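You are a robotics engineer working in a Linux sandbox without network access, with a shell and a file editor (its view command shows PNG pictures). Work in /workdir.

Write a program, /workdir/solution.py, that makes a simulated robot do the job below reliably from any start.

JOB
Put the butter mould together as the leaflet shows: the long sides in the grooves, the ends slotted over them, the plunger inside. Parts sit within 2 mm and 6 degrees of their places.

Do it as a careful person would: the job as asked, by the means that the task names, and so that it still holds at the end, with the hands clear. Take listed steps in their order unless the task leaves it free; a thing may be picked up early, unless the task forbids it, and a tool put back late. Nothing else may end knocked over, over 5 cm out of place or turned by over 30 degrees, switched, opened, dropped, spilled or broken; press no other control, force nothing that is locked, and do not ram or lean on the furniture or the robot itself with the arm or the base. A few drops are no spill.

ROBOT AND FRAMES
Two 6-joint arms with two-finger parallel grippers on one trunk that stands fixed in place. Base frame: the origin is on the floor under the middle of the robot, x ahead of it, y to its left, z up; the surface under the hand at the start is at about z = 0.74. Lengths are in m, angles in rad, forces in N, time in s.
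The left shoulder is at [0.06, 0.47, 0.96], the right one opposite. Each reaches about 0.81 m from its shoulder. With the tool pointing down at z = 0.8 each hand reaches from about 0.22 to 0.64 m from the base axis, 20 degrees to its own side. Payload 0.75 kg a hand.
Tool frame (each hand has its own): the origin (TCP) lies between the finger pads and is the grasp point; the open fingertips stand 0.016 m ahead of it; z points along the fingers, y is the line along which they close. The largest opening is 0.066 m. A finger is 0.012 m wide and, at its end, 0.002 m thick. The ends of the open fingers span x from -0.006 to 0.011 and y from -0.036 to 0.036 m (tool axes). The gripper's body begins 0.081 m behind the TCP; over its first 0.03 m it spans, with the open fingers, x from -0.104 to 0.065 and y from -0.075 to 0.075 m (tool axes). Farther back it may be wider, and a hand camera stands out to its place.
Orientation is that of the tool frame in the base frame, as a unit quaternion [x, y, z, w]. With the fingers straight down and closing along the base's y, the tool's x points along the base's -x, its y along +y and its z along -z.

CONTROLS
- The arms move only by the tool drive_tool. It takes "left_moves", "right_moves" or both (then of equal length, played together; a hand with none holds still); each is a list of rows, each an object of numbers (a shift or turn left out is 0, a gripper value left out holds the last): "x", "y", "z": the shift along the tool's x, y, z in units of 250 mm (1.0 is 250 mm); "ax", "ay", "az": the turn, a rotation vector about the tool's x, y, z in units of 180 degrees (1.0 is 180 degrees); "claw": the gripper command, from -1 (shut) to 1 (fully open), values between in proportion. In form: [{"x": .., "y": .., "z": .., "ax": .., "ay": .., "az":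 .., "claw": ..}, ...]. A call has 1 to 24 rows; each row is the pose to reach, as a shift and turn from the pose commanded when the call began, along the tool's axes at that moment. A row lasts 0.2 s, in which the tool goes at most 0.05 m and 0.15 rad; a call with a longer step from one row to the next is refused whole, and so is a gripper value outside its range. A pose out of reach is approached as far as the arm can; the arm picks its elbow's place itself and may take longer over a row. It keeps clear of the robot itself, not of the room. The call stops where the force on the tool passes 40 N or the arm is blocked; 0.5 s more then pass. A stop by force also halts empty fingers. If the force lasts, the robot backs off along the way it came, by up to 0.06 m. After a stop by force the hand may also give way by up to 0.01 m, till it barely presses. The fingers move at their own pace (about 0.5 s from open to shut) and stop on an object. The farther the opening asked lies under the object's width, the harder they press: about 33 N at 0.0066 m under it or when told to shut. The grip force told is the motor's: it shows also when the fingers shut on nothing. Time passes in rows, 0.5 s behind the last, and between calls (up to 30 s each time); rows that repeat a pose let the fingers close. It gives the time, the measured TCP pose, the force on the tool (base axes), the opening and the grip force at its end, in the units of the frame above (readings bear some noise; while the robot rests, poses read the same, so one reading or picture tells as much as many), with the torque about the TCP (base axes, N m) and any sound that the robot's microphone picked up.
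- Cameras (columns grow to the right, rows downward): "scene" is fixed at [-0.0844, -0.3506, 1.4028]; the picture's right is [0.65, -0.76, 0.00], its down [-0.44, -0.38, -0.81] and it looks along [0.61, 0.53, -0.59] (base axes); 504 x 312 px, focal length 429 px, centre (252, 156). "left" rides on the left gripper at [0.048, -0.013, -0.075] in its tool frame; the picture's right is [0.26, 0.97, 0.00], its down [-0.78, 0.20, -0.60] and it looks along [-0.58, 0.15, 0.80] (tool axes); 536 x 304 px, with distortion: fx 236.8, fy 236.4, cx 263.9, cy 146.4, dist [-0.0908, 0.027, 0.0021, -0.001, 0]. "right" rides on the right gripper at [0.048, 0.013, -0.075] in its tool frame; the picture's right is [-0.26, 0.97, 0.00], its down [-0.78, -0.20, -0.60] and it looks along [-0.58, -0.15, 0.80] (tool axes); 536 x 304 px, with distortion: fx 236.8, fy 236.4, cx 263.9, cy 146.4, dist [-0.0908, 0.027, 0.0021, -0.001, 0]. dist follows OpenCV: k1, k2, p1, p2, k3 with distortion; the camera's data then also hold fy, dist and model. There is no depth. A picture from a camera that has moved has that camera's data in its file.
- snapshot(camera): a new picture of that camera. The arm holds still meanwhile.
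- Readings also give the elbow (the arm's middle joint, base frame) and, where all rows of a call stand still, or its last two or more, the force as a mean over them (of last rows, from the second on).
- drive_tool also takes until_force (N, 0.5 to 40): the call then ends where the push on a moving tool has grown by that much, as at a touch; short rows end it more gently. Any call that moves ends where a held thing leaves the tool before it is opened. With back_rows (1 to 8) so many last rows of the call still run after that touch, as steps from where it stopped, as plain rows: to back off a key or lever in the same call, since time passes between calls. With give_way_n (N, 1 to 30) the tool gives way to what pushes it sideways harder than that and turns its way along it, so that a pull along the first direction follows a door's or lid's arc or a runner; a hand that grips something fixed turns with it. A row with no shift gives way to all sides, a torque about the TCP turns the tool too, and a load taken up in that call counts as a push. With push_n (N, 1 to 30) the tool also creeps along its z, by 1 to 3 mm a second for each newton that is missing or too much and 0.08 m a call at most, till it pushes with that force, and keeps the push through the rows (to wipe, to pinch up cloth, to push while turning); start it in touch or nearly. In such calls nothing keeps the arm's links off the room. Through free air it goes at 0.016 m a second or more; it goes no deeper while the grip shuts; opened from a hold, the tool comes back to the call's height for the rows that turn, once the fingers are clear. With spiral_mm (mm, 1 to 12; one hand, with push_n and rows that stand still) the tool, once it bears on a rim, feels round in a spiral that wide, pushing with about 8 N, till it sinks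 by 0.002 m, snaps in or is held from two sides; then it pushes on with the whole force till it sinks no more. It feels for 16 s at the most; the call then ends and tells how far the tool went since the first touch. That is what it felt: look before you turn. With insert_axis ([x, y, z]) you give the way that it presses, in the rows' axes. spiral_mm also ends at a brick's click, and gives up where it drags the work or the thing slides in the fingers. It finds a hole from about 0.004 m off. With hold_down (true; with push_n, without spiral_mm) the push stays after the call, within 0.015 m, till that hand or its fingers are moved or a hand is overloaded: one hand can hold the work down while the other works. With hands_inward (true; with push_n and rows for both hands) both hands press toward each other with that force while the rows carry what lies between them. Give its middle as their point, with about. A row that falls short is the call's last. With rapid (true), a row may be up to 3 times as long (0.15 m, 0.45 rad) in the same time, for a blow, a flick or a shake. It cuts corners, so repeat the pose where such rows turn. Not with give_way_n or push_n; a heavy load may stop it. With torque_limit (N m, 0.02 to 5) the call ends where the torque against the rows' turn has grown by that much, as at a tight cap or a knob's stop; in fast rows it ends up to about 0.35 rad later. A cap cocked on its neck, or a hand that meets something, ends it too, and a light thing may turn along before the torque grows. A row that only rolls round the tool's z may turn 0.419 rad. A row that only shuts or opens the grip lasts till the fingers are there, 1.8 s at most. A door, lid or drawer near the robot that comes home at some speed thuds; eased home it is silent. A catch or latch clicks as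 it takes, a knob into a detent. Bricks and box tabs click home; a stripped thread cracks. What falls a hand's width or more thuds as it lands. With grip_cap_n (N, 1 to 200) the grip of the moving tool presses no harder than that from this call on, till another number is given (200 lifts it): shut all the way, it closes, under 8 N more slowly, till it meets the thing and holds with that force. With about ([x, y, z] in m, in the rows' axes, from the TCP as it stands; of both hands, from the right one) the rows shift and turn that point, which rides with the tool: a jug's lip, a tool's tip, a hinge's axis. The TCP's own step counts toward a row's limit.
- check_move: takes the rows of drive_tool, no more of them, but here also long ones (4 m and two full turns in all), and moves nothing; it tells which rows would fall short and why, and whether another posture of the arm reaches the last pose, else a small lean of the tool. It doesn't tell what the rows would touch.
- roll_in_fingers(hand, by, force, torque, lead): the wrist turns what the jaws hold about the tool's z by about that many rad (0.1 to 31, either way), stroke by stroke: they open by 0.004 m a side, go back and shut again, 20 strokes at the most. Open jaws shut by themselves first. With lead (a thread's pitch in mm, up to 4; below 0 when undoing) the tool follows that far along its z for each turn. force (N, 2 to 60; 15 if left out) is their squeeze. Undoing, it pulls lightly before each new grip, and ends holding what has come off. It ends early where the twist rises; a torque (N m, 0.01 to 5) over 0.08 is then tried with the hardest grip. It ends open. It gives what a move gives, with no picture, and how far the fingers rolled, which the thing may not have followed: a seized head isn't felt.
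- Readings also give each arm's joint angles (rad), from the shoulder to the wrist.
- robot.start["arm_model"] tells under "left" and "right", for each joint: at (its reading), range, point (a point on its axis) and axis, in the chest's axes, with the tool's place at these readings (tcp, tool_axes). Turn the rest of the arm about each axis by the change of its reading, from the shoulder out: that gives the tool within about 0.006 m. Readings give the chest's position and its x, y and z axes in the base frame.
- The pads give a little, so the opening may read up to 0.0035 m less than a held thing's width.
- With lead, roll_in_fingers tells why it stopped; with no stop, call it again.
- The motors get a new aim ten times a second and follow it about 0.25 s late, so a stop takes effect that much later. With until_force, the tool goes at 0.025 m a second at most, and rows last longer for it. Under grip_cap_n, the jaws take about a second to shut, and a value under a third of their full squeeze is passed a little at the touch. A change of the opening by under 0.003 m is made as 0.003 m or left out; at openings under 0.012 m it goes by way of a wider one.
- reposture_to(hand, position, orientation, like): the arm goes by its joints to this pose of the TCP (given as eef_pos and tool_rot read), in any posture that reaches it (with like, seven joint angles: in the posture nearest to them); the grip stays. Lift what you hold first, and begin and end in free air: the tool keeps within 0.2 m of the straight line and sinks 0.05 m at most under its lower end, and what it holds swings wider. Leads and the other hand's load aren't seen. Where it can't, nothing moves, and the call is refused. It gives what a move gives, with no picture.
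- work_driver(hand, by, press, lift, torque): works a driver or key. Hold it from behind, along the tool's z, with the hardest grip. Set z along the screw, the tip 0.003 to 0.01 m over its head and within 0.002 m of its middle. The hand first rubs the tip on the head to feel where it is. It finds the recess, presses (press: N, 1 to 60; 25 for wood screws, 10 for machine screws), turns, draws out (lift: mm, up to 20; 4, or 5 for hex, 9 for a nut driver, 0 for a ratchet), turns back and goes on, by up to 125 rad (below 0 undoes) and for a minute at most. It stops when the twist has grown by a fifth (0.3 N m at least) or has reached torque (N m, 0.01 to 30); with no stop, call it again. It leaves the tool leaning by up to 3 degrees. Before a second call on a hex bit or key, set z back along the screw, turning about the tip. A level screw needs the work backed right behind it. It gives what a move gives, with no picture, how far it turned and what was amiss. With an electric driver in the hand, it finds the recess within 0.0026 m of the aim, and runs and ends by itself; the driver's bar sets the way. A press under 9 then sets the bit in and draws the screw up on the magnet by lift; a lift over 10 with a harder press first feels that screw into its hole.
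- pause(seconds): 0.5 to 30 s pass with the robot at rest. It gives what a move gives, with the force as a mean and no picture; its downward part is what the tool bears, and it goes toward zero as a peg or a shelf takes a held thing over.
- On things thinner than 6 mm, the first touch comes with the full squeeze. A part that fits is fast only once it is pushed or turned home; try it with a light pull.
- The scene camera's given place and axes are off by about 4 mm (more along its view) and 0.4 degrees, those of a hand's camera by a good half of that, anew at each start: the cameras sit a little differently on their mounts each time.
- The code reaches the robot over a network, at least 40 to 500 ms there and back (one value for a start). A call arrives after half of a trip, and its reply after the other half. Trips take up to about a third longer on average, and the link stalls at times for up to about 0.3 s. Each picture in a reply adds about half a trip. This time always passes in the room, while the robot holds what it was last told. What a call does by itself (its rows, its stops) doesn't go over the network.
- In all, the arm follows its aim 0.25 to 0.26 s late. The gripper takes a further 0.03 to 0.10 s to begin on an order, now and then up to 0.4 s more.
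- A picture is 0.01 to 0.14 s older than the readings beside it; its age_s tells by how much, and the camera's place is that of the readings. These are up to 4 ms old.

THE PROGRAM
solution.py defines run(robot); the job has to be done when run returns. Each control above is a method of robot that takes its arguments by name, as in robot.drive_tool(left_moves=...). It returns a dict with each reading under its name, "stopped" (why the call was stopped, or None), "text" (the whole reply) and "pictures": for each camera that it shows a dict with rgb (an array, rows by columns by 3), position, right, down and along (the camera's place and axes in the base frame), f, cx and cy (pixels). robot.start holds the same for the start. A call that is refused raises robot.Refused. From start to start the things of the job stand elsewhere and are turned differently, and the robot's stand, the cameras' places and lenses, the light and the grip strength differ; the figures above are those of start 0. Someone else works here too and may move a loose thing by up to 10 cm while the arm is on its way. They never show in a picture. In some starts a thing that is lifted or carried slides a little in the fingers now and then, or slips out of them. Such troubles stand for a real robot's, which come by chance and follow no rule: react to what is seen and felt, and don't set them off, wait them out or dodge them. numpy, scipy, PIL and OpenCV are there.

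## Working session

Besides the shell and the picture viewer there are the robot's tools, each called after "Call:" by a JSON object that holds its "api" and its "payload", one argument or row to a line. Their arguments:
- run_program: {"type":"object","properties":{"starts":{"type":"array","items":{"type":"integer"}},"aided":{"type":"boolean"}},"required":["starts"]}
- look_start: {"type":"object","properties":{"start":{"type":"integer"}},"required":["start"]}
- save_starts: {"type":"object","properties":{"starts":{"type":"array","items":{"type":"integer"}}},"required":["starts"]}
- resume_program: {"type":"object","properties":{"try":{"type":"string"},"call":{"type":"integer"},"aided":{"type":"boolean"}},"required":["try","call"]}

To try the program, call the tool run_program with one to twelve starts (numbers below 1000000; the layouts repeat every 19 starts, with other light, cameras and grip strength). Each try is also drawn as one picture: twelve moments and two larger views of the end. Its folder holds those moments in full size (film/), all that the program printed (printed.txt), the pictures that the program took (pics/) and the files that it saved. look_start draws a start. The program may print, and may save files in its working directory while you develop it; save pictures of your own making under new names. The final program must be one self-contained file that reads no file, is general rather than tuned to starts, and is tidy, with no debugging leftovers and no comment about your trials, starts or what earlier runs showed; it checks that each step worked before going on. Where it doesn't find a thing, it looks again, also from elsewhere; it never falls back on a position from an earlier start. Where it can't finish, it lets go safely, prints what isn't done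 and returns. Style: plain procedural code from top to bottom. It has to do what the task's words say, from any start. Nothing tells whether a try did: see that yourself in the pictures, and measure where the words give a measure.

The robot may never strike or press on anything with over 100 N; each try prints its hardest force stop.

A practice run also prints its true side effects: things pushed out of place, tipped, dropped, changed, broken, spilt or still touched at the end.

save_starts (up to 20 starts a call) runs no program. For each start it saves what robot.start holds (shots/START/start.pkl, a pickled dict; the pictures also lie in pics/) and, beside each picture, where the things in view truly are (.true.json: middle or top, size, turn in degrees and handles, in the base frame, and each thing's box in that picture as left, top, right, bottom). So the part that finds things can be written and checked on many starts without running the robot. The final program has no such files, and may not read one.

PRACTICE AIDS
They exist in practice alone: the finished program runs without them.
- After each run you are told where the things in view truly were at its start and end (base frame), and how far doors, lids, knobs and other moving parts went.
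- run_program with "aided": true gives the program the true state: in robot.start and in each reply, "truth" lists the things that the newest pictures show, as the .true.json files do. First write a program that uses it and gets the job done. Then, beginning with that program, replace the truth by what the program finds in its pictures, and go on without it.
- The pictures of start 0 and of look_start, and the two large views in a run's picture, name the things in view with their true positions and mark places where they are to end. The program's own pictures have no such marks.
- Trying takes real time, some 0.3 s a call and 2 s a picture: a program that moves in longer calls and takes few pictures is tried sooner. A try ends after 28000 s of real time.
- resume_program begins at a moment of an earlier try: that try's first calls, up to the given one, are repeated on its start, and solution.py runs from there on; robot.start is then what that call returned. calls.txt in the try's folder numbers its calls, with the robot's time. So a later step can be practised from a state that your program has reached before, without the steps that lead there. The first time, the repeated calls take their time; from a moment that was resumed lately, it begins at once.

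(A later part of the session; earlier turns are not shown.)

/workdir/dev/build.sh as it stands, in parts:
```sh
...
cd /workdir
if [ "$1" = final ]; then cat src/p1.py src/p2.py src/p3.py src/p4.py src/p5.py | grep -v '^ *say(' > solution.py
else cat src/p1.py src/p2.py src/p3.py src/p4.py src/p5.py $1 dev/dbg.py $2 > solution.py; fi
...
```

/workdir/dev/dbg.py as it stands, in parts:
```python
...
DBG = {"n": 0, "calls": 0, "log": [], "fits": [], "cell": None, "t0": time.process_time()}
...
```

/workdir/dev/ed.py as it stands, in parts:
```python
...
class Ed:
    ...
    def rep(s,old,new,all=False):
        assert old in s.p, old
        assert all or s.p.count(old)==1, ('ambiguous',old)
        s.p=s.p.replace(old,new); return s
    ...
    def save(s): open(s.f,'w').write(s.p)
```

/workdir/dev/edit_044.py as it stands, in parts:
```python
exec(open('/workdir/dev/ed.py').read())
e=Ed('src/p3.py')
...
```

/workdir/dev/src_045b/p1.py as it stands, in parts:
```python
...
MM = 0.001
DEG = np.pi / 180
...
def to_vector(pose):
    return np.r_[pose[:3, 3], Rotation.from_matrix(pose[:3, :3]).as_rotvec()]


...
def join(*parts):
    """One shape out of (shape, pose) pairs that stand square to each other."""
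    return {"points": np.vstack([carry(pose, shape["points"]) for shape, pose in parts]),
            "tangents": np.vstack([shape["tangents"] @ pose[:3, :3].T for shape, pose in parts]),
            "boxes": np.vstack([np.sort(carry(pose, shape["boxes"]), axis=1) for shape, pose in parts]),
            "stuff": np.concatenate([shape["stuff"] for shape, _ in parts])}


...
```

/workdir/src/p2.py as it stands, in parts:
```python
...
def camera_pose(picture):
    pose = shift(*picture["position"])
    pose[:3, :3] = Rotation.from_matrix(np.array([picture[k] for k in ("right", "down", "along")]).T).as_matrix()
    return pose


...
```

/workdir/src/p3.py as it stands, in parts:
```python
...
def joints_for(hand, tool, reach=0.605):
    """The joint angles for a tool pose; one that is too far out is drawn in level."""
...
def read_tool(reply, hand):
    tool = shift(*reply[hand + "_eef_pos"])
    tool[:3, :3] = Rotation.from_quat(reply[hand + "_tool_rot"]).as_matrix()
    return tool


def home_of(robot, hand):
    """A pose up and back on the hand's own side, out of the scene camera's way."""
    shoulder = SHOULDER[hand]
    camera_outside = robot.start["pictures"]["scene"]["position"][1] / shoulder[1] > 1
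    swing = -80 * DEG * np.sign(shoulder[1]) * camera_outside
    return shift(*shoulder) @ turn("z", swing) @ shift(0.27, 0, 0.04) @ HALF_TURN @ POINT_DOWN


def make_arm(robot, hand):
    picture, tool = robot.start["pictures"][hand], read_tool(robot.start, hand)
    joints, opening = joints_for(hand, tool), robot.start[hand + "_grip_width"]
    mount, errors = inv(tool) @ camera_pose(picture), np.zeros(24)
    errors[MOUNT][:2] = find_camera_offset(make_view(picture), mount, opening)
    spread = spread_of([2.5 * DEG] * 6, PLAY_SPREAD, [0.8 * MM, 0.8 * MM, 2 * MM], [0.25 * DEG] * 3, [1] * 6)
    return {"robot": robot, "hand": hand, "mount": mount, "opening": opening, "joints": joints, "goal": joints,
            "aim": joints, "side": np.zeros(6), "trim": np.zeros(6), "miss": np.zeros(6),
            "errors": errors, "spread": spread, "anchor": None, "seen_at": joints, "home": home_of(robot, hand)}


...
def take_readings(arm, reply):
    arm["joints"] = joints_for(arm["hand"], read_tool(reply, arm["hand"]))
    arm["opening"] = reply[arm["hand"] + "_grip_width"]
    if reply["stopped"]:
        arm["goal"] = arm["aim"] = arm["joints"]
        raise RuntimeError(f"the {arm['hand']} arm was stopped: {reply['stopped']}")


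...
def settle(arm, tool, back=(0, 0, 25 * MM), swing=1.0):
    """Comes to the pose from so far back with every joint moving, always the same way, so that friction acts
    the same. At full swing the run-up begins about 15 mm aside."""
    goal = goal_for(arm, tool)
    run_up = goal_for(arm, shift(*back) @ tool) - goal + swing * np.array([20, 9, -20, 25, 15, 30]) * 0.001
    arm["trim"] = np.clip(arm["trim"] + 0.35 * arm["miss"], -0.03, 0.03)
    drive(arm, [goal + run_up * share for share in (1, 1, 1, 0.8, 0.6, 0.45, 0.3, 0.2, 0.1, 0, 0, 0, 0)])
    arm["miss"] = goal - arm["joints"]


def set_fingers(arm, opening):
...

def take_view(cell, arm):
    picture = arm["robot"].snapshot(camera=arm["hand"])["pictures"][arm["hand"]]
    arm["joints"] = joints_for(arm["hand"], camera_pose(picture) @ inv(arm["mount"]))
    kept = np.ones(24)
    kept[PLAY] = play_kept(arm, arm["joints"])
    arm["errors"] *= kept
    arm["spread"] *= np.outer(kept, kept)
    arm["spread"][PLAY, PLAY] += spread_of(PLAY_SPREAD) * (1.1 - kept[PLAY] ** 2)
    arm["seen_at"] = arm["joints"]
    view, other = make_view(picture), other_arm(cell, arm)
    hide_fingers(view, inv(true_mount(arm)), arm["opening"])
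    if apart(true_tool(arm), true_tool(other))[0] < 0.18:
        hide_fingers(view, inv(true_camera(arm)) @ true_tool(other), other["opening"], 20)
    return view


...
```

```bash
cd /workdir && cat dev/dbg.py dev/r3.py dev/drops2.py dev/sum.py dev/rec.sh dev/t_fin2.py; ls runs | tail -30; df -h . | tail -1; nproc
```

```text
# ======== development hooks
import pickle, time, traceback, os
np.set_printoptions(linewidth=200, suppress=True, precision=2)
DBG = {"n": 0, "calls": 0, "log": [], "fits": [], "cell": None, "t0": time.process_time()}
def fmt(pose):
    v = to_vector(pose); return "[%.1f %.1f %.1f | %.2f %.2f %.2f]" % (*v[:3] / MM, *v[3:] / DEG)
_out = open("dbg.txt", "w")
def say(*a): print("c%d p%d" % (DBG["calls"], DBG["n"]), *a, flush=True, file=_out)
class Spy:
    def __init__(s, r): s.r = r; s.start = r.start; s.Refused = r.Refused
    def __getattr__(s, k):
        def f(**a):
            DBG["calls"] += 1
            hand = DBG.get("drop"); key = f"{hand}_moves"
            if k == "drive_tool" and key in a and len(a[key]) > 5 and abs(a[key][-1].get("x", 0)) + abs(a[key][-1].get("y", 0)) > 0.3:
                rows = a[key]; n = int(RNG.integers(1, len(rows) - 1)); DBG["drop"] = None; DBG["calls"] += 1
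                s.r.drive_tool(**{key: rows[:n - 1] + [dict(r, claw=1.0) for r in rows[n - 1:n + 2]]})
                o = s.r.drive_tool(**{key: [{"claw": -1.0}] * 3}); o["stopped"] = "INJECTED at row %d of %d" % (n, len(rows))
            else: o = getattr(s.r, k)(**a)
            DBG["reply"] = o
            if k == "snapshot":
                DBG["n"] += 1; DBG["truth"] = o.get("truth")
            elif o.get("stopped"): say("STOP", o["stopped"], o["left_eef_pos"], o["right_eef_pos"])
            return o
        return f
_make_view = make_view
def make_view(picture):
    v = _make_view(picture)
    DBG["log"].append({"n": DBG["n"], "call": DBG["calls"], "picture": picture, "fits": [], "truth": DBG.get("truth")}); DBG["view"] = v
    return v
_hide = hide_fingers
def hide_fingers(view, tool, opening, *a):
    DBG["log"][-1].setdefault("fingers", (tool, opening)); _hide(view, tool, opening, *a)
_fit_edges = fit_edges
def fit_edges(view, shape, guess, spread, others, *a, **k):
    f = _fit_edges(view, shape, guess, spread, others, *a, **k)
    small = lambda s: {k: (v.astype(np.float32) if k != "stuff" else v) for k, v in s.items()}
    DBG["log"][-1]["fits"].append(dict(shape=small(shape), guess=guess, spread=spread, a=a, k=k, fit=f,
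                                       others=[({"boxes": s["boxes"], "stuff": s["stuff"]}, p) for s, p in others]))
    return f
_sight = sight
def sight(cell, arm, view, name):
    before = cell["things"][name]["pose"]; n = len(DBG["log"][-1]["fits"])
    ok = _sight(cell, arm, view, name); F = DBG["log"][-1]["fits"][n:]; f = max((x["fit"] for x in F), key=lambda f: f.get("merit", 0))
    DBG["log"][-1]["fits"][n:] = [x for x in F if x["fit"] is f]
    say("sight", arm["hand"], name, "ok" if ok else "FAILED", "fits", len(F), "m%.2f s%.0f z%.1f" % (f["match"], f["support"], f.get("surprise", 0)),
        "moved", fmt(inv(before) @ cell["things"][name]["pose"]))
    return ok
_measure_part = measure_part
def measure_part(cell, arm, view, name, *a):
    g = inv(true_camera(arm)) @ pose_of(cell, name); n = len(DBG["log"][-1]["fits"]); f = _measure_part(cell, arm, view, name, *a)
    F = DBG["log"][-1]["fits"]; stay = F[n]["fit"]; F[n:] = [x for x in F[n:] if x["fit"]["pose"] is f["pose"]][:1]
    say("part", name, "SLID(%.2f/%.0f)" % (stay["even"], stay["support"]) if f["slid"] else "ok", "e%.2f s%.0f" % (f["even"], f["support"]), "moved", fmt(inv(g) @ f["pose"]), truth_error(cell, name))
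    return f
NAMES = {"long": "long mould side", "end": "short mould end", "plunger": "butter mould plunger", "base": "butter mould base"}
def truth_error(cell, name):
    kind = cell["things"][name]["kind"]; T = DBG.get("truth") or []
    if isinstance(T, dict): T = T.get("things", [])
    c = carry(pose_of(cell, name), np.array([0, 0, {"long": .03, "end": .0263, "plunger": .043, "base": .011}[kind]]))
    T = [t for t in T if t["name"] == NAMES[kind]]
    if not T: return ""
    t = min(T, key=lambda t: norm(t["centre"] - c)); return "true-est %s tilt %s" % (np.round((t["centre"] - c) / MM), t.get("tilt"))
def truth_on_base(cell, name, place):
    kind = cell["things"][name]["kind"]; T = DBG.get("truth") or []
    if isinstance(T, dict): T = T.get("things", [])
    tb = [t for t in T if t["name"] == NAMES["base"]]; tp = [t for t in T if t["name"] == NAMES[kind]]
    if not tb or not tp: return ""
    B = shift(*tb[0]["centre"]) @ turn("z", tb[0]["yaw"] * DEG) @ shift(z=-.011)
    if cell["things"]["base"]["pose"][:3, 0] @ B[:3, 0] < 0: B = B @ HALF_TURN
    F = inv(B @ place @ shift(z={"long": .03, "end": .0263, "plunger": .043}[kind]))
    t = min(tp, key=lambda t: norm(carry(F, np.array(t["centre"]))))
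    return "TRUE %s tilt %s" % (np.round(carry(F, np.array(t["centre"])) / MM, 1), t.get("tilt"))
def truth_list(kind):
    T = DBG.get("truth") or []
    if isinstance(T, dict): T = T.get("things", [])
    return ["%s yaw %s tilt %s" % (np.round(np.array(t["centre"]) * 1000), t.get("yaw"), t.get("tilt")) for t in T if t["name"] == NAMES[kind]]
_search_astray = search_astray
def search_astray(cell, view, camera, name, point, hints):
    t = time.process_time(); pose = _search_astray(cell, view, camera, name, point, hints); E = DBG["log"][-1]; th = cell["things"][name]; ok = pose is not None
    E["astray"] = dict(name=name, camera=camera, things=copy.deepcopy(cell["things"]), others=bodies_around(cell, name, camera), hints=hints, point=point)
    E["fits"] = [x for x in E["fits"] if ok and np.allclose(camera @ x["fit"]["pose"], pose)][:1]
    th["pose"] = pose
    say("SEARCH", name, "hint" * len(hints), ok and "e%.2f s%.0f %s" % (E["fits"][0]["fit"]["even"], E["fits"][0]["fit"]["support"], fmt(pose)), ok and truth_error(cell, name), "" if ok else truth_list(th["kind"]), "%.0fs" % (time.process_time() - t))
    th["pose"] = None
    return pose
_make_arm = make_arm
def make_arm(robot, hand):
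    DBG[hand] = _make_arm(robot, hand); return DBG[hand]
_run = run
def run(robot):
    global RNG
    RNG = np.random.default_rng([int(abs(v) * 1e4) for v in robot.start["left_eef_pos"]] + [globals().get("SEED", 0)])
    try: (resume_at(*RESUME) if "RESUME" in globals() else _run)(Spy(robot))
    finally:
        for h in ("left", "right"):
            if h in DBG: e = DBG[h]["errors"]; say(h, "offsets", e[OFFSET] / DEG, "mount", e[MOUNT] / np.repeat([MM, DEG], 3))
        print("cpu %.0f s, pictures %d" % (time.process_time() - DBG["t0"], DBG["n"]))
        pickle.dump(DBG["log"], open("log.pkl", "wb"))
# checkpoints: runs/X/state.pkl = list of (calls, label, args, cell)
import copy
DBG["states"] = []
def checkpoint(cell, label, *args):
    c = copy.deepcopy({k: ({h: {a: b for a, b in arm.items() if a != "robot"} for h, arm in v.items()} if k == "arms" else v) for k, v in cell.items() if k != "robot"})
    args = tuple(a["hand"] if isinstance(a, dict) else a for a in args)
    DBG["states"].append((DBG["calls"], label, args, c)); say("CHECKPOINT", label, *[a for a in args if isinstance(a, str)])
    pickle.dump(DBG["states"], open("state.pkl", "wb"))
def restore(robot, rundir, call):
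    _, label, args, cell = [s for s in pickle.load(open("/workdir/runs/%s/state.pkl" % rundir, "rb")) if s[0] == call][0]
    cell["robot"] = robot; DBG["calls"] = call
    for t in cell["things"].values():
        for k, v in dict(astray=False, last_seen=None, tries=0, pinches=0).items(): t.setdefault(k, v)
    for h, arm in cell["arms"].items(): arm["robot"] = robot; DBG[h] = arm; arm.setdefault("home", shift(*SHOULDER[h]) @ shift(0.27, 0, 0.04) @ HALF_TURN @ POINT_DOWN)
    return cell, args
def resume_at(rundir, call, label=None):
    "replaces run: continue from a checkpoint"
    def run(robot):
        cell, args = restore(robot, rundir, call)
        if label == "recover": recover(cell)
        if label == "fit": persist(cell, lambda c: fit_in(c, *args), 1)
        done = persist(cell, globals().get("STEP", assemble), globals().get("RETRIES", 6)); print("done", done)
        persist(cell, withdraw, 2)
    return run
def _mark(name):
    old = globals()[name]
    def new(cell, *a): checkpoint(cell, name, *a); return old(cell, *a)
    globals()[name] = new
for _n in ("fetch", "fit_in", "recover", "inspect", "hand_over", "take", "find_lost"):
    if _n in globals(): _mark(_n)


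def STEP(cell):
    name="long 2"; arm=cell["arms"]["left"]; place=empty_places(cell)[0][1]; mouth=mouth_of(cell,name,place); U=np.repeat([MM,DEG],3)
    park(cell["arms"]["right"])
    for back, height, go in APPROACH[False]:
        tool = tool_over(cell, name, mouth, height); go(arm, shift(*back * tool[:2, 0]) @ tool); measure_work(cell, name, back < 0.1)
    print("mount", fmt(arm["mount"]))
    for i in range(8):
        settle(arm, tool_over(cell, name, mouth, 6 * MM)); j=arm["joints"].copy(); a=held_off_place(cell,name,mouth)/U; r=DBG["reply"]
        e=arm["errors"].copy()
        measure_work(cell,name); r2=DBG["reply"]
        print(i,"before",a,"after",held_off_place(cell,name,mouth)/U,"\n   dj",(arm["joints"]-j)*1000,"miss",arm["miss"]*1000,"derr",(arm["errors"]-e)[:12]*1000)
        print("   ",r["left_eef_pos"],r["left_tool_rot"],r2.get("left_eef_pos"),r2.get("left_tool_rot"), fmt(inv(read_tool(r,"left"))@camera_pose(r2["pictures"]["left"])))
    cell["things"][name]["on"]="base"
RESUME=("049_start304",18); RETRIES=1
def withdraw(cell): pass


# practice: two of the five parts are let fall somewhere over the base, on the move
_fit_in_real, FELL = fit_in, {}
def fit_in(cell, name, place):
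    if not FELL:
        for n in RNG.choice(["long 1", "long 2", "end 1", "end 2", "plunger"], 2, replace=False, p=[.15, .15, .2, .2, .3]): FELL[str(n)] = False
    if FELL.get(name) is False:
        FELL[name] = True
        arm = cell["arms"]["left"]; park(cell["arms"]["right"])
        base = pose_of(cell, "base"); tool = tool_over(cell, name, mouth_of(cell, name, place), 0)
        tool = tool @ turn("z", RNG.uniform(-.5, .5)); tool[:3, 3] = carry(base, RNG.uniform(-1, 1, 3) * [.09, .07, 0]); tool[2, 3] = TRAVEL_Z
        while not reaches(arm, tool): tool[:2, 3] += .005 * np.array([-.8, .6])
        way = RNG.uniform(0, 6.3); v = .02 * np.array([np.cos(way), np.sin(way)])
        travel(arm, tool)
        claw = float(2 * (arm["opening"] + .008) / WIDEST - 1)
        rows = [dict(x=float(v[0] * i / .25), y=float(v[1] * i / .25), claw=claw) for i in (.3, 1, 1.5, 1.5)]
        cell["robot"].drive_tool(left_moves=rows)
        o = cell["robot"].drive_tool(left_moves=[{"claw": -1.0}] * 3); o["stopped"] = "INJECTED drop of " + name
        take_readings(arm, o)
    return _fit_in_real(cell, name, place)
_persist = persist
def persist(cell, step, attempts): return _persist(cell, step, min(attempts, 10))
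"sum.py runprefix : one block per try"
import sys,glob,re
for d in sorted(glob.glob('/workdir/runs/%s_start*'%sys.argv[1]),key=lambda d:int(d.split('start')[1])):
    L=open(d+'/dbg.txt').read().splitlines();out=[];last={}
    for l in L:
        w=l.split()
        if w[2]=='SEAT': out.append(w[3][0]+w[-1])
        if w[2] in('TROUBLE','STOP','NOTE'): out.append('<%s %s>'%(w[0],' '.join(w[3:])[:70]))
        if 'SLID' in l: out.append('s%s'%w[1])
        if w[2]=='INSPECT': m=re.findall(r'\[(.*?)\]',l); v=[float(x) for x in m[0].split()]; last[' '.join(l.split('INSPECT')[1].split('[')[0].split())]=v
    err=[l for l in open(d+'/printed.txt').read().splitlines() if 'Error' in l]
    print(d.split('/')[-1],L[-1].split()[0],' '.join(out),'|',' '.join('%s(%.1f,%.1f)'%(k[0],v[0],v[1]) for k,v in last.items()),err[-1:] or '')
#!/bin/sh
# rec.sh NNN : recovery story of each try
for d in $(ls -d /workdir/runs/$1_start*); do echo "== $d"; grep -E "SEARCH|GRIP|hand_over|FAILED|TROUBLE|regained|SLID|m0\.[0-7]|e0\.[0-6]" $d/dbg.txt | cut -c1-${2:-150}; done
"inspection error in world axes, and the last inspection's offsets"
import sys,pickle,re,glob
exec(''.join(open('/workdir/src/p%d.py'%i).read() for i in (1,2,3)))
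np.set_printoptions(linewidth=220,suppress=True,precision=2)
R={};LAST={}
for d in sorted(sum((glob.glob('/workdir/runs/%s_start*'%p) for p in sys.argv[1:]),[])):
    S=pickle.load(open(d+'/state.pkl','rb'));B=None;r={};last={}
    for l in open(d+'/dbg.txt'):
        if 'CHECKPOINT inspect' in l: B=[s for s in S if s[0]==int(l.split()[0][1:]) and s[1]=='inspect'][0][3]['things']['base']['pose']
        if 'INSPECT' in l and 'TRUE' in l:
            k=l.split()[3];e,t=[np.array([float(x) for x in m.split()])[:3] for m in re.findall(r'\[(.*?)\]',l)]
            F=B@(ACROSS if k=='end' else np.eye(4));w=F[:3,:3]@(e-t)
            r.setdefault(k,[]).append(w); last[' '.join(l.split()[3:5]).replace(' [','').split('[')[0][:7]]=(k,F[:3,:3]@e,F[:3,:3]@t)
    for k,v in r.items(): R.setdefault(k,[]).append(np.mean(v,0))
    LAST[d[-11:]]=last
bias={k:np.mean(v,0) for k,v in R.items()}
for k,v in R.items(): print(k,'world bias',np.mean(v,0),'sd',np.std(v,0))
for d,last in LAST.items(): print(d,' | '.join('%s %.1f/%.1f/%.1f'%(k[0],norm(e[:2]),norm((e-bias[k])[:2]),norm(t[:2])) for k,e,t in last.values()))
040_start207
040_start208
040_start209
040_start210
040_start211
041_start203
042_start203
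043_start203
044_start203
045_start300
045_start301
045_start302
045_start303
045_start304
045_start305
045_start306
045_start307
049_start301
049_start304
049_start306
049_start307
049_start308
049_start309
049_start310
049_start311
050_start304
051_start300
051_start304
051_start306
051_start307
/dev/vda        252G  4.3G   77G   6% /
2
```

```bash
cd /workdir && cat runs/050_start304/printed.txt | cut -c1-220; cat dev/r4.py; cat runs/051_start304/printed.txt | cut -c1-200; grep -E "HOVER|SEAT" runs/049_start304/dbg.txt | head -40 | cut -c1-120
```

```text
mount [47.1 -13.3 -75.5 | -31.16 -24.00 72.34]
0 before [-0.64  0.1  12.43 -0.17 -0.03 -0.08] after [-2.25  2.12 12.08  0.31  0.12 -0.24] 
   dj [ 1.07  4.29 -7.04  1.36  3.27  2.1 ] miss [-1.74 -3.22  3.88  1.   -3.5  -3.57] derr [ 0.36  0.8  -0.58 -1.12 -2.64  0.52  0.85  0.15 -0.53  2.16 -2.89  0.92]
    [0.4605, 0.1898, 0.8126] [0.867, 0.498, 0.005, -0.022] None None [47.7 -11.9 -75.3 | -31.08 -23.98 72.44]
1 before [ 0.79 -1.78 11.69 -0.16 -0.09 -0.13] after [-0.21 -0.44 11.25 -0.03  0.   -0.31] 
   dj [ 1.    3.38 -6.09  1.99  2.56  2.44] miss [ 1.1   0.75 -6.57  2.04  3.27 -2.28] derr [ 0.02  0.35 -0.26 -0.41 -0.48 -0.25  0.26  0.66 -0.22  0.22 -1.48  0.63]
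    [0.4574, 0.189, 0.8119] [0.867, 0.498, 0.002, -0.025] None None [47.7 -12.0 -75.5 | -31.09 -23.95 72.50]
2 before [-1.35  0.56 13.77  0.06  0.34 -0.2 ] after [-2.16  1.57 13.81  0.21  0.4  -0.35] 
   dj [ 1.11  1.87 -3.21  2.05 -0.19  2.22] miss [ 0.1   0.36  2.71 -6.93 -2.51 -0.08] derr [-0.03  0.04 -0.   -0.23 -0.16 -0.24 -0.02 -0.33  0.07 -0.4  -0.04  0.36]
    [0.4601, 0.1894, 0.8145] [0.867, 0.498, 0.006, -0.026] None None [47.8 -12.4 -75.5 | -31.16 -23.90 72.50]
3 before [-0.46 -1.17 11.19  0.16  0.01  0.22] after [-1.09 -0.09 10.93  0.18  0.03  0.04] 
   dj [ 0.86  3.6  -6.39  0.64  3.2   3.14] miss [ -0.45   2.76 -12.17  -0.51  12.43   3.61] derr [ 0.03  0.07  0.   -0.21 -0.16 -0.1   0.27  0.14  0.16 -0.11 -0.28  0.57]
    [0.4582, 0.1897, 0.8116] [0.865, 0.501, 0.004, -0.024] None None [47.5 -12.0 -75.5 | -31.10 -24.03 72.48]
4 before [-0.27  0.25 13.11  0.09  0.04 -0.08] after [-0.75  1.38 13.36  0.17  0.04 -0.16] 
   dj [ 1.21  2.58 -5.09  0.81  1.23  2.18] miss [-0.16  0.5  -0.47 -1.02  1.35 -1.05] derr [-0.07  0.04 -0.11 -0.13  0.03 -0.26 -0.1  -0.51  0.23 -0.56  0.39  0.12]
    [0.4594, 0.1886, 0.8137] [0.866, 0.499, 0.004, -0.025] None None [47.7 -12.1 -75.6 | -31.19 -23.95 72.44]
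5 before [-0.31 -0.59 12.79 -0.21  0.17 -0.25] after [-1.05  0.65 12.85 -0.09  0.18 -0.34] 
   dj [ 1.24  1.98 -4.02  0.87  0.86  2.09] miss [ 0.75 -1.55  2.36 -2.99 -4.79 -2.15] derr [ 0.1  -0.03  0.1  -0.14 -0.09  0.2   0.24  0.15 -0.24 -0.42 -0.52  0.52]
    [0.4591, 0.1889, 0.8133] [0.867, 0.498, 0.004, -0.028] None None [47.7 -12.3 -75.6 | -31.18 -23.95 72.44]
6 before [-0.04 -0.75 13.11 -0.05 -0.07  0.27] after [-0.66  0.39 12.78 -0.02 -0.01  0.07] 
   dj [ 0.64  3.76 -6.33  1.82  2.3   2.72] miss [-0.55  2.16 -3.77  1.54  0.99  3.3 ] derr [ 0.03  0.01  0.04 -0.13 -0.06  0.02  0.17  0.04  0.29 -0.34 -0.08  0.52]
    [0.4585, 0.189, 0.8135] [0.865, 0.502, 0.003, -0.026] None None [47.5 -11.9 -75.4 | -31.10 -23.96 72.53]
7 before [ 0.28  1.05 13.52 -0.1   0.06 -0.13] after [-0.66  2.22 13.4  -0.08  0.14 -0.23] 
   dj [ 1.24  3.66 -6.37  1.82  2.89  2.27] miss [ 0.67 -3.86  9.4  -0.9  -7.17 -1.13] derr [-0.01  0.02 -0.04 -0.03 -0.03 -0.04  0.08 -0.15  0.08 -0.    0.08 -0.12]
    [0.4601, 0.1876, 0.8141] [0.866, 0.499, 0.004, -0.027] None None [47.8 -12.0 -75.5 | -31.08 -23.95 72.46]
done True
cpu 1 s, pictures 10


def _run(robot):
    cell = {"robot": robot, "things": make_things(), "arms": {hand: make_arm(robot, hand) for hand in SHOULDER}}
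    arm=cell["arms"]["left"]; U=np.repeat([MM,DEG],3)
    def snap(): return camera_pose(robot.snapshot(camera="left")["pictures"]["left"]) @ inv(arm["mount"])
    def d(a,b): return to_vector(inv(a)@b)/U
    def rep(): return read_tool(DBG["reply"],"left")
    t0=read_tool(robot.start,"left"); print("start, new snap", d(t0,snap()))
    set_fingers(arm,WIDEST); r=rep(); print("null call: reading moved",d(t0,r),"snap-reply",d(r,snap()))
    for x,y,yaw in ((.45,.19,.6),(.45,.19,-.4),(.36,.05,0),(.45,.45,.3)):
        tool=shift(x,y,.90)@turn("z",yaw)@HALF_TURN@POINT_DOWN
        travel(arm,tool); r=rep(); s=snap(); s2=snap(); print("travel",d(r,s)[[0,1,2,5]],"creep",d(s,s2)[:3])
        for i in range(2):
            settle(arm,tool); r=rep(); s=snap(); s2=snap(); print("settle",d(r,s)[[0,1,2,5]],"creep",d(s,s2)[:3])
        move(arm,shift(z=-.004)@true_tool(arm,"goal"),step=.0025); r=rep(); s=snap(); s2=snap(); print("  move",d(r,s)[[0,1,2,5]],"creep",d(s,s2)[:3])
start, new snap [-0.17 -0.32  0.07  0.09 -0.05 -0.  ]
null call: reading moved [-0.2  -0.3   0.19  0.11 -0.11 -0.  ] snap-reply [ 0.04 -0.01 -0.12 -0.03  0.07  0.  ]
travel [0.22 0.11 0.09 0.11] creep [-0.01 -0.    0.1 ]
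settle [ 0.57  0.07  0.13 -0.  ] creep [ 0.    0.01 -0.  ]
settle [ 0.29  0.17  0.22 -0.01] creep [0.01 0.01 0.  ]
  move [0.32 0.32 0.02 0.07] creep [ 0.08  0.06 -0.  ]
travel [ 0.16  0.46  0.43 -0.01] creep [-0.  -0.   0.1]
settle [0.13 0.52 0.05 0.1 ] creep [ 0.1  -0.04  0.  ]
settle [0.55 0.57 0.1  0.05] creep [0.01 0.   0.1 ]
  move [0.19 0.59 0.07 0.06] creep [0. 0. 0.]
travel [0.42 0.57 1.25 0.02] creep [0.05 0.07 0.32]
settle [ 0.4   0.19 -0.07  0.14] creep [0.   0.01 0.  ]
settle [0.25 0.2  0.01 0.1 ] creep [0.   0.01 0.  ]
  move [0.19 0.18 0.35 0.08] creep [0.  0.  0.3]
travel [0.25 0.25 0.3  0.11] creep [-0.11 -0.03  0.09]
settle [0.29 0.43 0.21 0.12] creep [0.01 0.   0.  ]
settle [ 0.35 -0.31  0.08  0.14] creep [0.01 0.   0.  ]
  move [-0.    0.33 -0.01  0.13] creep [ 0. -0.  0.]
cpu 1 s, pictures 34
c24 p10 HOVER 0 [-2.1   0.43  6.83  0.17  0.25 -0.17]
c28 p11 HOVER 3 [-1.12  0.99  9.26  0.15  0.08 -0.38]
c30 p12 HOVER 4 [-0.25  1.44  9.45  0.25 -0.06 -0.14]
c32 p13 HOVER 5 [-0.37  0.5   9.75 -0.13  0.12 -0.35]
c36 p14 SEAT long 2 5.4
c40 p16 HOVER 0 [-0.86  3.1   9.6   0.28  0.09 -0.3 ]
c45 p17 HOVER 4 [-0.85  0.46  9.82 -0.12  0.11 -0.34]
c49 p18 SEAT long 2 6.6
c53 p20 HOVER 0 [-0.16  2.61 11.09  0.13 -0.17 -0.02]
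c55 p21 HOVER 1 [-0.77  1.29  9.93  0.34 -0.1  -0.2 ]
c57 p22 HOVER 2 [-0.22  0.38  7.16  0.01  0.02  0.02]
c62 p23 SEAT long 2 6.5
c66 p25 HOVER 0 [ 0.96  1.4  10.62  0.28 -0.02  0.07]
c68 p26 HOVER 1 [-1.08  1.03  8.84  0.07 -0.01 -0.09]
c70 p27 HOVER 2 [-0.73  0.79 10.08  0.13 -0.05 -0.31]
c72 p28 HOVER 3 [-1.01  1.58 10.79  0.03  0.12 -0.31]
c75 p29 HOVER 5 [-1.15  0.79  9.62  0.17  0.12  0.03]
c80 p30 HOVER 9 [-0.28  1.25 11.02  0.14  0.22 -0.11]
c82 p31 HOVER 10 [-0.85  0.97 10.3   0.12  0.14 -0.05]
c84 p32 HOVER 11 [-1.72  1.6   9.5  -0.01 -0.13 -0.13]
c88 p33 SEAT long 2 6.1
c92 p35 HOVER 0 [-1.34  1.11  9.03 -0.    0.12 -0.17]
c94 p36 HOVER 1 [-0.14  1.13  8.88  0.2   0.2  -0.14]
c97 p37 HOVER 3 [-0.19  1.68  9.4  -0.   -0.02 -0.21]
c99 p38 HOVER 4 [-0.54  0.55  9.31  0.08 -0.2  -0.07]
c101 p39 HOVER 5 [-1.29  1.66  9.63  0.04  0.09  0.  ]
c106 p40 HOVER 9 [-1.22  1.28 10.13  0.09  0.11  0.06]
c112 p41 SEAT long 2 6.0
c116 p43 HOVER 0 [-0.37  3.39 11.63  0.17 -0.16 -0.05]
c118 p44 HOVER 1 [ 0.03  0.9   8.89 -0.26 -0.01 -0.28]
c122 p45 HOVER 4 [-0.71  1.44  8.29  0.2  -0.03 -0.07]
c124 p46 HOVER 5 [ 0.21  0.86  8.04 -0.18  0.05 -0.05]
c126 p47 HOVER 6 [-0.63  2.09  9.22  0.17  0.02 -0.24]
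c128 p48 HOVER 7 [-1.29  1.3   9.8   0.17  0.2  -0.31]
c130 p49 HOVER 8 [-0.89  1.53 10.48  0.13  0.11  0.06]
c132 p50 HOVER 9 [-1.28  1.06 10.36  0.05 -0.05 -0.07]
c134 p51 HOVER 10 [-0.99  1.09  9.35  0.16  0.    0.02]
c136 p52 HOVER 11 [ 0.21  0.06  6.59 -0.15 -0.06 -0.11]
c140 p53 SEAT long 2 5.9
c144 p55 HOVER 0 [-1.13  2.16  8.92 -0.2   0.04 -0.18]
```

Call:
{"api": "save_starts", "payload": {
  "starts": [304,306,300]
}}

```text
shots/304: start.pkl, pics/000_scene.true.json, pics/000_right.true.json, pics/000_left.true.json
shots/306: start.pkl, pics/000_scene.true.json, pics/000_right.true.json, pics/000_left.true.json
shots/300: start.pkl, pics/000_scene.true.json, pics/000_right.true.json, pics/000_left.true.json
```

```bash
cd /workdir && cat > dev/t_mount.py <<'E'
import pickle,glob
exec(''.join(open('/workdir/src/p%d.py'%i).read() for i in (1,2,3)))
np.set_printoptions(linewidth=220,suppress=True,precision=2)
U=np.repeat([MM,DEG],3)
M=[]
for f in sorted(glob.glob('shots/*/start.pkl'),key=lambda f:int(f.split('/')[1])):
    s=pickle.load(open(f,'rb')); m=to_vector(inv(read_tool(s,'left'))@camera_pose(s['pictures']['left']))/U; M.append(m)
    if int(f.split('/')[1]) in (0,1,2,3,4,5,6,300,304,306,500,501,502): print(f,m, s['pictures']['left']['position'], s['left_eef_pos'], s['left_tool_rot'])
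print(np.mean(M,0),np.std(M,0))
for d in ('049_start304','045_start304','045_start300','045_start306','049_start306'):
    S=pickle.load(open('runs/%s/state.pkl'%d,'rb')); print(d,to_vector(S[0][3]['arms']['left']['mount'])/U)
E
python dev/t_mount.py
```

```text
shots/0/start.pkl [ 47.46 -12.23 -75.53 -31.16 -24.02  72.42] [0.32 0.19 1.05] [0.367, 0.1994, 0.9759] [0.002, 1.0, 0.007, -0.008]
shots/1/start.pkl [ 48.5  -12.73 -75.76 -31.19 -23.96  72.35] [0.31 0.67 1.07] [0.3533, 0.6814, 0.99] [-0.001, 1.0, -0.008, -0.011]
shots/2/start.pkl [ 47.61 -13.18 -75.56 -31.19 -23.96  72.44] [0.28 0.13 1.08] [0.3225, 0.1453, 1.0053] [0.002, 1.0, 0.008, -0.007]
shots/3/start.pkl [ 47.36 -11.82 -75.81 -31.03 -24.07  72.33] [0.23 0.06 1.16] [0.2803, 0.0724, 1.0829] [0.002, 1.0, 0.011, -0.006]
shots/4/start.pkl [ 47.22 -12.83 -75.38 -31.25 -24.15  72.42] [0.29 0.69 1.07] [0.3349, 0.7053, 0.993] [-0.002, 1.0, -0.008, -0.011]
shots/5/start.pkl [ 46.95 -12.73 -75.58 -31.11 -23.89  72.43] [0.3  0.68 1.06] [0.3441, 0.6934, 0.9859] [-0.001, 1.0, -0.008, -0.01]
shots/6/start.pkl [ 48.42 -12.59 -75.65 -31.03 -24.09  72.55] [0.39 0.34 1.06] [0.4395, 0.3551, 0.9866] [0.0, 1.0, 0.004, -0.01]
shots/300/start.pkl [ 47.18 -12.68 -75.52 -31.24 -24.03  72.51] [0.32 0.65 1.09] [0.3668, 0.6622, 1.0125] [-0.002, 1.0, -0.007, -0.012]
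shots/304/start.pkl [ 47.07 -13.27 -75.51 -31.16 -24.    72.34] [0.23 0.08 1.15] [0.2751, 0.0905, 1.0711] [0.003, 1.0, 0.01, -0.005]
shots/306/start.pkl [ 47.68 -12.04 -75.32 -31.17 -24.01  72.37] [0.32 0.18 1.09] [0.3711, 0.1914, 1.0108] [0.001, 1.0, 0.007, -0.008]
shots/500/start.pkl [ 47.43 -13.19 -75.21 -31.12 -23.88  72.44] [0.29 0.23 1.16] [0.3371, 0.2475, 1.0836] [0.001, 1.0, 0.006, -0.007]
shots/501/start.pkl [ 47.66 -13.12 -75.68 -31.2  -23.98  72.39] [0.22 0.08 1.14] [0.2717, 0.0986, 1.0686] [0.002, 1.0, 0.009, -0.006]
shots/502/start.pkl [ 47.86 -13.08 -75.65 -31.17 -23.82  72.35] [0.27 0.13 1.09] [0.3214, 0.1483, 1.0177] [0.002, 1.0, 0.008, -0.006]
[ 47.7  -12.67 -75.55 -31.15 -23.99  72.42] [0.51 0.52 0.27 0.06 0.07 0.06]
049_start304 [ 47.07 -13.27 -75.51 -31.16 -24.    72.34]
045_start304 [ 47.07 -13.27 -75.51 -31.16 -24.    72.34]
045_start300 [ 47.18 -12.68 -75.52 -31.24 -24.03  72.51]
045_start306 [ 47.68 -12.04 -75.32 -31.17 -24.01  72.37]
049_start306 [ 47.68 -12.04 -75.32 -31.17 -24.01  72.37]
```

```bash
cd /workdir && cp -r src dev/src_049 && python - <<'E'
exec(open('/workdir/dev/ed.py').read())
e=Ed('src/p3.py')
e.rep('''            "aim": joints, "side": np.zeros(6), "trim": np.zeros(6), "miss": np.zeros(6),
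            "errors": errors, "spread": spread, "anchor": None, "seen_at": joints, "home": home_of(robot, hand)}''',
'''            "aim": joints, "side": np.zeros(6), "trim": np.zeros(6), "miss": np.zeros(6), "settled": False,
            "bias": np.zeros(6), "errors": errors, "spread": spread, "anchor": None, "seen_at": joints,
            "home": home_of(robot, hand)}''')
e.rep('''    arm["joints"] = joints_for(arm["hand"], read_tool(reply, arm["hand"]))
    arm["opening"] = reply[arm["hand"] + "_grip_width"]
''','''    arm["joints"] = joints_for(arm["hand"], read_tool(reply, arm["hand"])) + arm["bias"]
    arm["opening"], arm["settled"] = reply[arm["hand"] + "_grip_width"], False
''')
e.rep('''    arm["miss"] = goal - arm["joints"]

''','''    arm["miss"], arm["settled"] = goal - arm["joints"], True

''')
e.rep('''def take_view(cell, arm):
    picture = arm["robot"].snapshot(camera=arm["hand"])["pictures"][arm["hand"]]
    arm["joints"] = joints_for(arm["hand"], camera_pose(picture) @ inv(arm["mount"]))
''','''def take_view(cell, arm):
    """A picture from the hand. The place that comes with it counts for more than the readings of a move, which
    are brought into line with it whenever the arm has settled."""
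    picture = arm["robot"].snapshot(camera=arm["hand"])["pictures"][arm["hand"]]
    joints = joints_for(arm["hand"], camera_pose(picture) @ inv(arm["mount"]))
    if arm["settled"]:
        arm["bias"], arm["miss"] = arm["bias"] + 0.7 * (joints - arm["joints"]), arm["goal"] - joints
    arm["joints"] = joints
''')
e.save()
e=Ed('dev/dbg.py')
e.rep('''arm["robot"] = robot; DBG[h] = arm;''','''arm["robot"] = robot; DBG[h] = arm; arm.setdefault("bias", np.zeros(6)); arm.setdefault("settled", False);''')
e.save()
E
for r in 038 039; do python dev/sum.py $r | cut -c1-260; done; ls -la runs/049_start3{06,10,11}/log.pkl; cat dev/t_plate.py
```

```text
038_start100 c415 <c11 the base has moved> <c29 the base has moved> sp22 l4.4 l4.5 l8.1 l-1.3 l6.4 l6.3 sp63 sp66 l8.1 sp71 l7.6 l0.6 sp87 e26.9 <c273 let slide [-1. 0.66 26.83 0.31 0.09 -0.17]> e-0.0 <c348 true up end 1 [-0.7 1.25 0. ]> p0.7 | l(-0.2,-0.2) l(
038_start101 c275 l6.9 l0.1 l0.1 e26.0 <c143 let slide [-0.5 1.03 25.38 0.15 0.61 0.26]> e27.2 <c192 let slide [-0.74 0. 27.01 -0.02 0.18 -0.02]> p0.2 <c255 true up plunger [ 0.38 -1.18 -0. ]> | l(-0.2,-0.6) l(-0.8,-0.1) e(0.2,0.4) e(0.1,0.3) p(-0.1,-0.6) 
038_start102 c340 l1.0 l-0.5 e-0.7 e0.4 p0.1 <c322 true up plunger [-0.62 0.91 0. ]> | l(0.7,0.4) l(0.5,0.2) e(0.4,-1.1) e(0.7,-0.2) p(-0.9,0.3) 
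038_start103 c286 l0.3 l0.3 e27.5 <c142 let slide [ 0.56 0.6 27.33 -0.21 0.12 0.01]> e1.3 p-0.3 | l(-0.1,0.1) l(-0.8,0.3) e(0.5,0.1) e(0.6,-0.8) p(0.8,0.0) 
038_start104 c263 sp8 sp12 l-1.5 sp24 l-0.2 e0.1 e0.1 p-0.0 | l(-0.1,-0.6) l(-0.5,0.2) e(0.3,0.4) e(0.3,-0.1) p(0.2,-0.3) 
038_start105 c308 sp10 sp12 l7.2 l0.2 l0.8 e26.1 <c165 let slide [-0.39 1.43 25.82 -0.29 0.33 -0.11]> sp63 e-0.3 p-0.4 <c292 true up plunger [-0.16 -1.16 0. ]> | l(-0.3,-0.1) l(-0.2,0.1) e(0.1,0.2) e(0.5,0.4) p(0.6,0.0) 
038_start106 c521 <c11 the base has moved> l6.1 l6.1 l4.8 l6.5 l6.2 l5.9 l7.6 l6.1 <c141 the long 1 didn't go in> l6.0 l5.7 l-0.9 l4.8 l-0.0 e-0.2 e25.9 e25.3 e26.3 <c422 let slide [ 0.17 0.32 26.1 0.03 0.19 -0.33]> p0.6 <c476 true up plunger [ 0.94 0.89 -0. ]
038_start107 c295 l0.3 l-0.6 e0.3 e0.2 p0.5 | l(-0.5,0.4) l(0.3,0.5) e(0.1,0.6) e(-0.2,-0.4) p(-0.7,0.3) 
038_start108 c318 l4.7 l0.6 l-0.3 e0.5 e0.4 p0.5 | l(0.7,0.5) l(0.4,0.4) e(0.1,-0.9) e(0.0,-0.2) p(0.1,0.8) 
038_start109 c308 l1.0 l0.7 e47.9 e0.2 e0.7 p-0.1 | l(-0.3,-0.2) l(-0.2,-0.3) e(-0.3,-0.2) e(-0.3,0.5) p(0.6,-0.7) 
038_start110 c294 l-1.6 l6.6 sp29 l6.9 l0.6 e0.6 e-0.2 p0.0 | l(-0.4,-0.4) l(-0.1,0.0) e(0.4,0.2) e(0.1,0.4) p(0.3,-0.8) 
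038_start111 c302 l6.7 l6.2 l0.5 l0.2 e1.2 sp60 e0.9 p0.1 <c287 true up plunger [1.73 0.33 0. ]> | l(0.7,0.2) l(0.2,0.6) e(0.3,-0.7) e(0.9,-0.6) p(-0.1,0.2) 
039_start112 c343 l-0.3 l-0.1 e26.1 e0.8 e0.1 p0.5 | l(0.8,0.5) l(0.8,0.5) e(0.5,-0.5) e(1.1,-0.6) p(-0.1,0.9) 
039_start113 c326 sp13 <c37 stopped in row 5 (left hand): the held thing left the tool; the comman> <c37 the left arm was stopped: stopped in row 5 (left hand): the held thing> <c54 found long 2 [522.3 533.6 747.3 | 0.88 0.13 -32.84]> sp23 sp27 l0.2 sp37 l-0.7
039_start114 c468 sp7 sp16 l5.8 sp21 l5.7 l5.1 sp44 l5.7 sp51 sp54 l-1.2 l6.3 l7.2 l6.8 l6.1 l0.7 e0.7 e-0.2 <c405 the plunger has moved> p0.0 | l(-0.8,-0.3) l(-0.9,0.1) e(0.2,0.6) e(0.4,0.6) p(-0.3,-0.3) 
039_start115 c324 <c11 the base has moved> sp15 l-0.1 sp26 sp27 l-1.0 sp37 e0.2 <c187 stopped in row 24 (right hand): the held thing left the tool; the comm> <c187 the right arm was stopped: stopped in row 24 (right hand): the held th> <c206 found end 1 [403.8
039_start116 c308 l0.5 l6.7 l0.1 e-1.5 e0.2 p0.5 | l(0.1,-0.9) l(0.2,0.1) e(-0.1,-0.3) e(-0.6,0.1) p(-0.7,-0.4) 
039_start117 c346 sp14 l5.2 l-1.4 sp30 sp34 l7.9 l0.4 e23.2 <c191 let slide [-0.68 0.02 22.99 0.38 0.24 0.19]> e0.5 p0.6 <c331 true up plunger [-1.3 -0.96 0. ]> | l(-0.8,-0.3) l(-1.0,0.2) e(0.4,0.9) e(0.4,1.0) p(-0.3,-0.2) 
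039_start118 c363 l0.4 l0.3 e-0.0 <c170 true up end 2 [ 0.48 -1.37 0. ]> sp67 e-0.8 p1.0 <c322 true up plunger [0.93 0.67 0. ]> <c343 true up plunger [-1. 0.94 -0. ]> | l(0.3,0.1) l(0.3,0.3) e(0.1,-0.9) e(0.4,-0.2) p(-0.8,0.4) 
039_start119 c285 sp16 l-0.8 l1.3 sp41 sp46 e24.0 <c159 let slide [-0.64 0.71 23.91 -0.09 0.13 -0.45]> sp60 sp68 e24.9 <c223 let slide [-1.72 0.82 24.86 0.22 -0.01 0.07]> p0.9 | l(-1.0,-0.3) l(-1.0,-0.3) e(0.2,0.6) e(-0.0,0.8) p(0.1,0.1) 
039_start122 c340 sp28 l5.4 l7.7 l-0.3 l5.2 l0.1 sp58 e27.8 <c192 let slide [-0.17 -0.3 27.61 0.23 0.17 0.01]> e-0.3 p0.3 <c312 true up plunger [0.54 0.84 0. ]> <c325 true up end 1 [ 0.54 -1.27 0. ]> | l(-0.5,0.1) l(-0.9,0.6) e(-0.1,0.4) e(0.2,-1.1) p(0.6,-0.4
039_start124 c295 l5.7 l-0.3 l0.4 e0.8 e0.0 p0.9 | l(-0.3,0.3) l(-0.6,0.4) e(0.7,0.4) e(0.6,0.3) p(-0.7,0.6) 
039_start125 c455 <c29 stopped in row 4 (left hand): the held thing left the tool; the comman> <c29 the left arm was stopped: stopped in row 4 (left hand): the held thing> <c46 found long 1 [525.6 543.8 750.9 | -1.46 15.77 -164.47]> l6.1 l6.1 l6.4 l-0.5 <c122 
039_start129 c359 l-0.7 sp23 sp26 l7.0 <c87 the long 1 can't be put in with this grip> l0.8 e0.3 sp72 sp83 e-0.6 <c290 stopped in row 5 (left hand): the held thing left the tool; the comman> <c290 the left arm was stopped: stopped in row 5 (left hand): the hel
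-rw-r--r-- 1 agent agent  77833018 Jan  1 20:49 runs/049_start306/log.pkl
-rw-r--r-- 1 agent agent  98082825 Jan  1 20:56 runs/049_start310/log.pkl
-rw-r--r-- 1 agent agent 138804783 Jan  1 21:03 runs/049_start311/log.pkl
import pickle,sys
exec(''.join(open('src/p%d.py'%i).read() for i in (1,2,3,4,5)))
np.set_printoptions(linewidth=200,suppress=True,precision=2)
def pshape(t,l=99,w=55):
    plate=box(-l/2*MM,l/2*MM,-w/2*MM,w/2*MM,0,t*MM); b=SHAPES['plunger']['boxes'].copy(); b[0]=plate
    return make_shape(box_edges(plate),b,[WOOD]*len(b))
def with_knob(view,shape,pose):
    k=knob_outline(view,pose)
    return dict(shape,points=np.vstack([shape['points'],k['points']]),tangents=np.vstack([shape['tangents'],k['tangents']]))
for run,ns in (('311',(160,161,166,167,168,177,188,210)),('306',(108,113,114)),('310',(109,110,111,112,115,116,117))):
    L={e['n']:e for e in pickle.load(open('runs/049_start%s/log.pkl'%run,'rb')) if e['n'] in ns}
    for n in ns:
        e=L[n]; v=make_view(e['picture']); hide_fingers(v,*e['fingers'])
        F=[f for f in e['fits'] if len(f['shape']['boxes'])==7]
        if not F: continue
        f=F[0]; out=[]
        for t,kn in ((10,0),(11,0),(12,0),(10,1),(11,1),(12,1)):
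            s=pshape(t); s=with_knob(v,s,f['guess']) if kn else s
            g=fit_edges(v,s,f['guess'],f['spread'],f['others'])
            out.append('%.2f/%3.0f %-19s'%(g['match'],g['support'],np.round(to_vector(inv(f['guess'])@g['pose'])[:3]/MM,1)))
        print(run,n,'|'.join(out))
    del L
```

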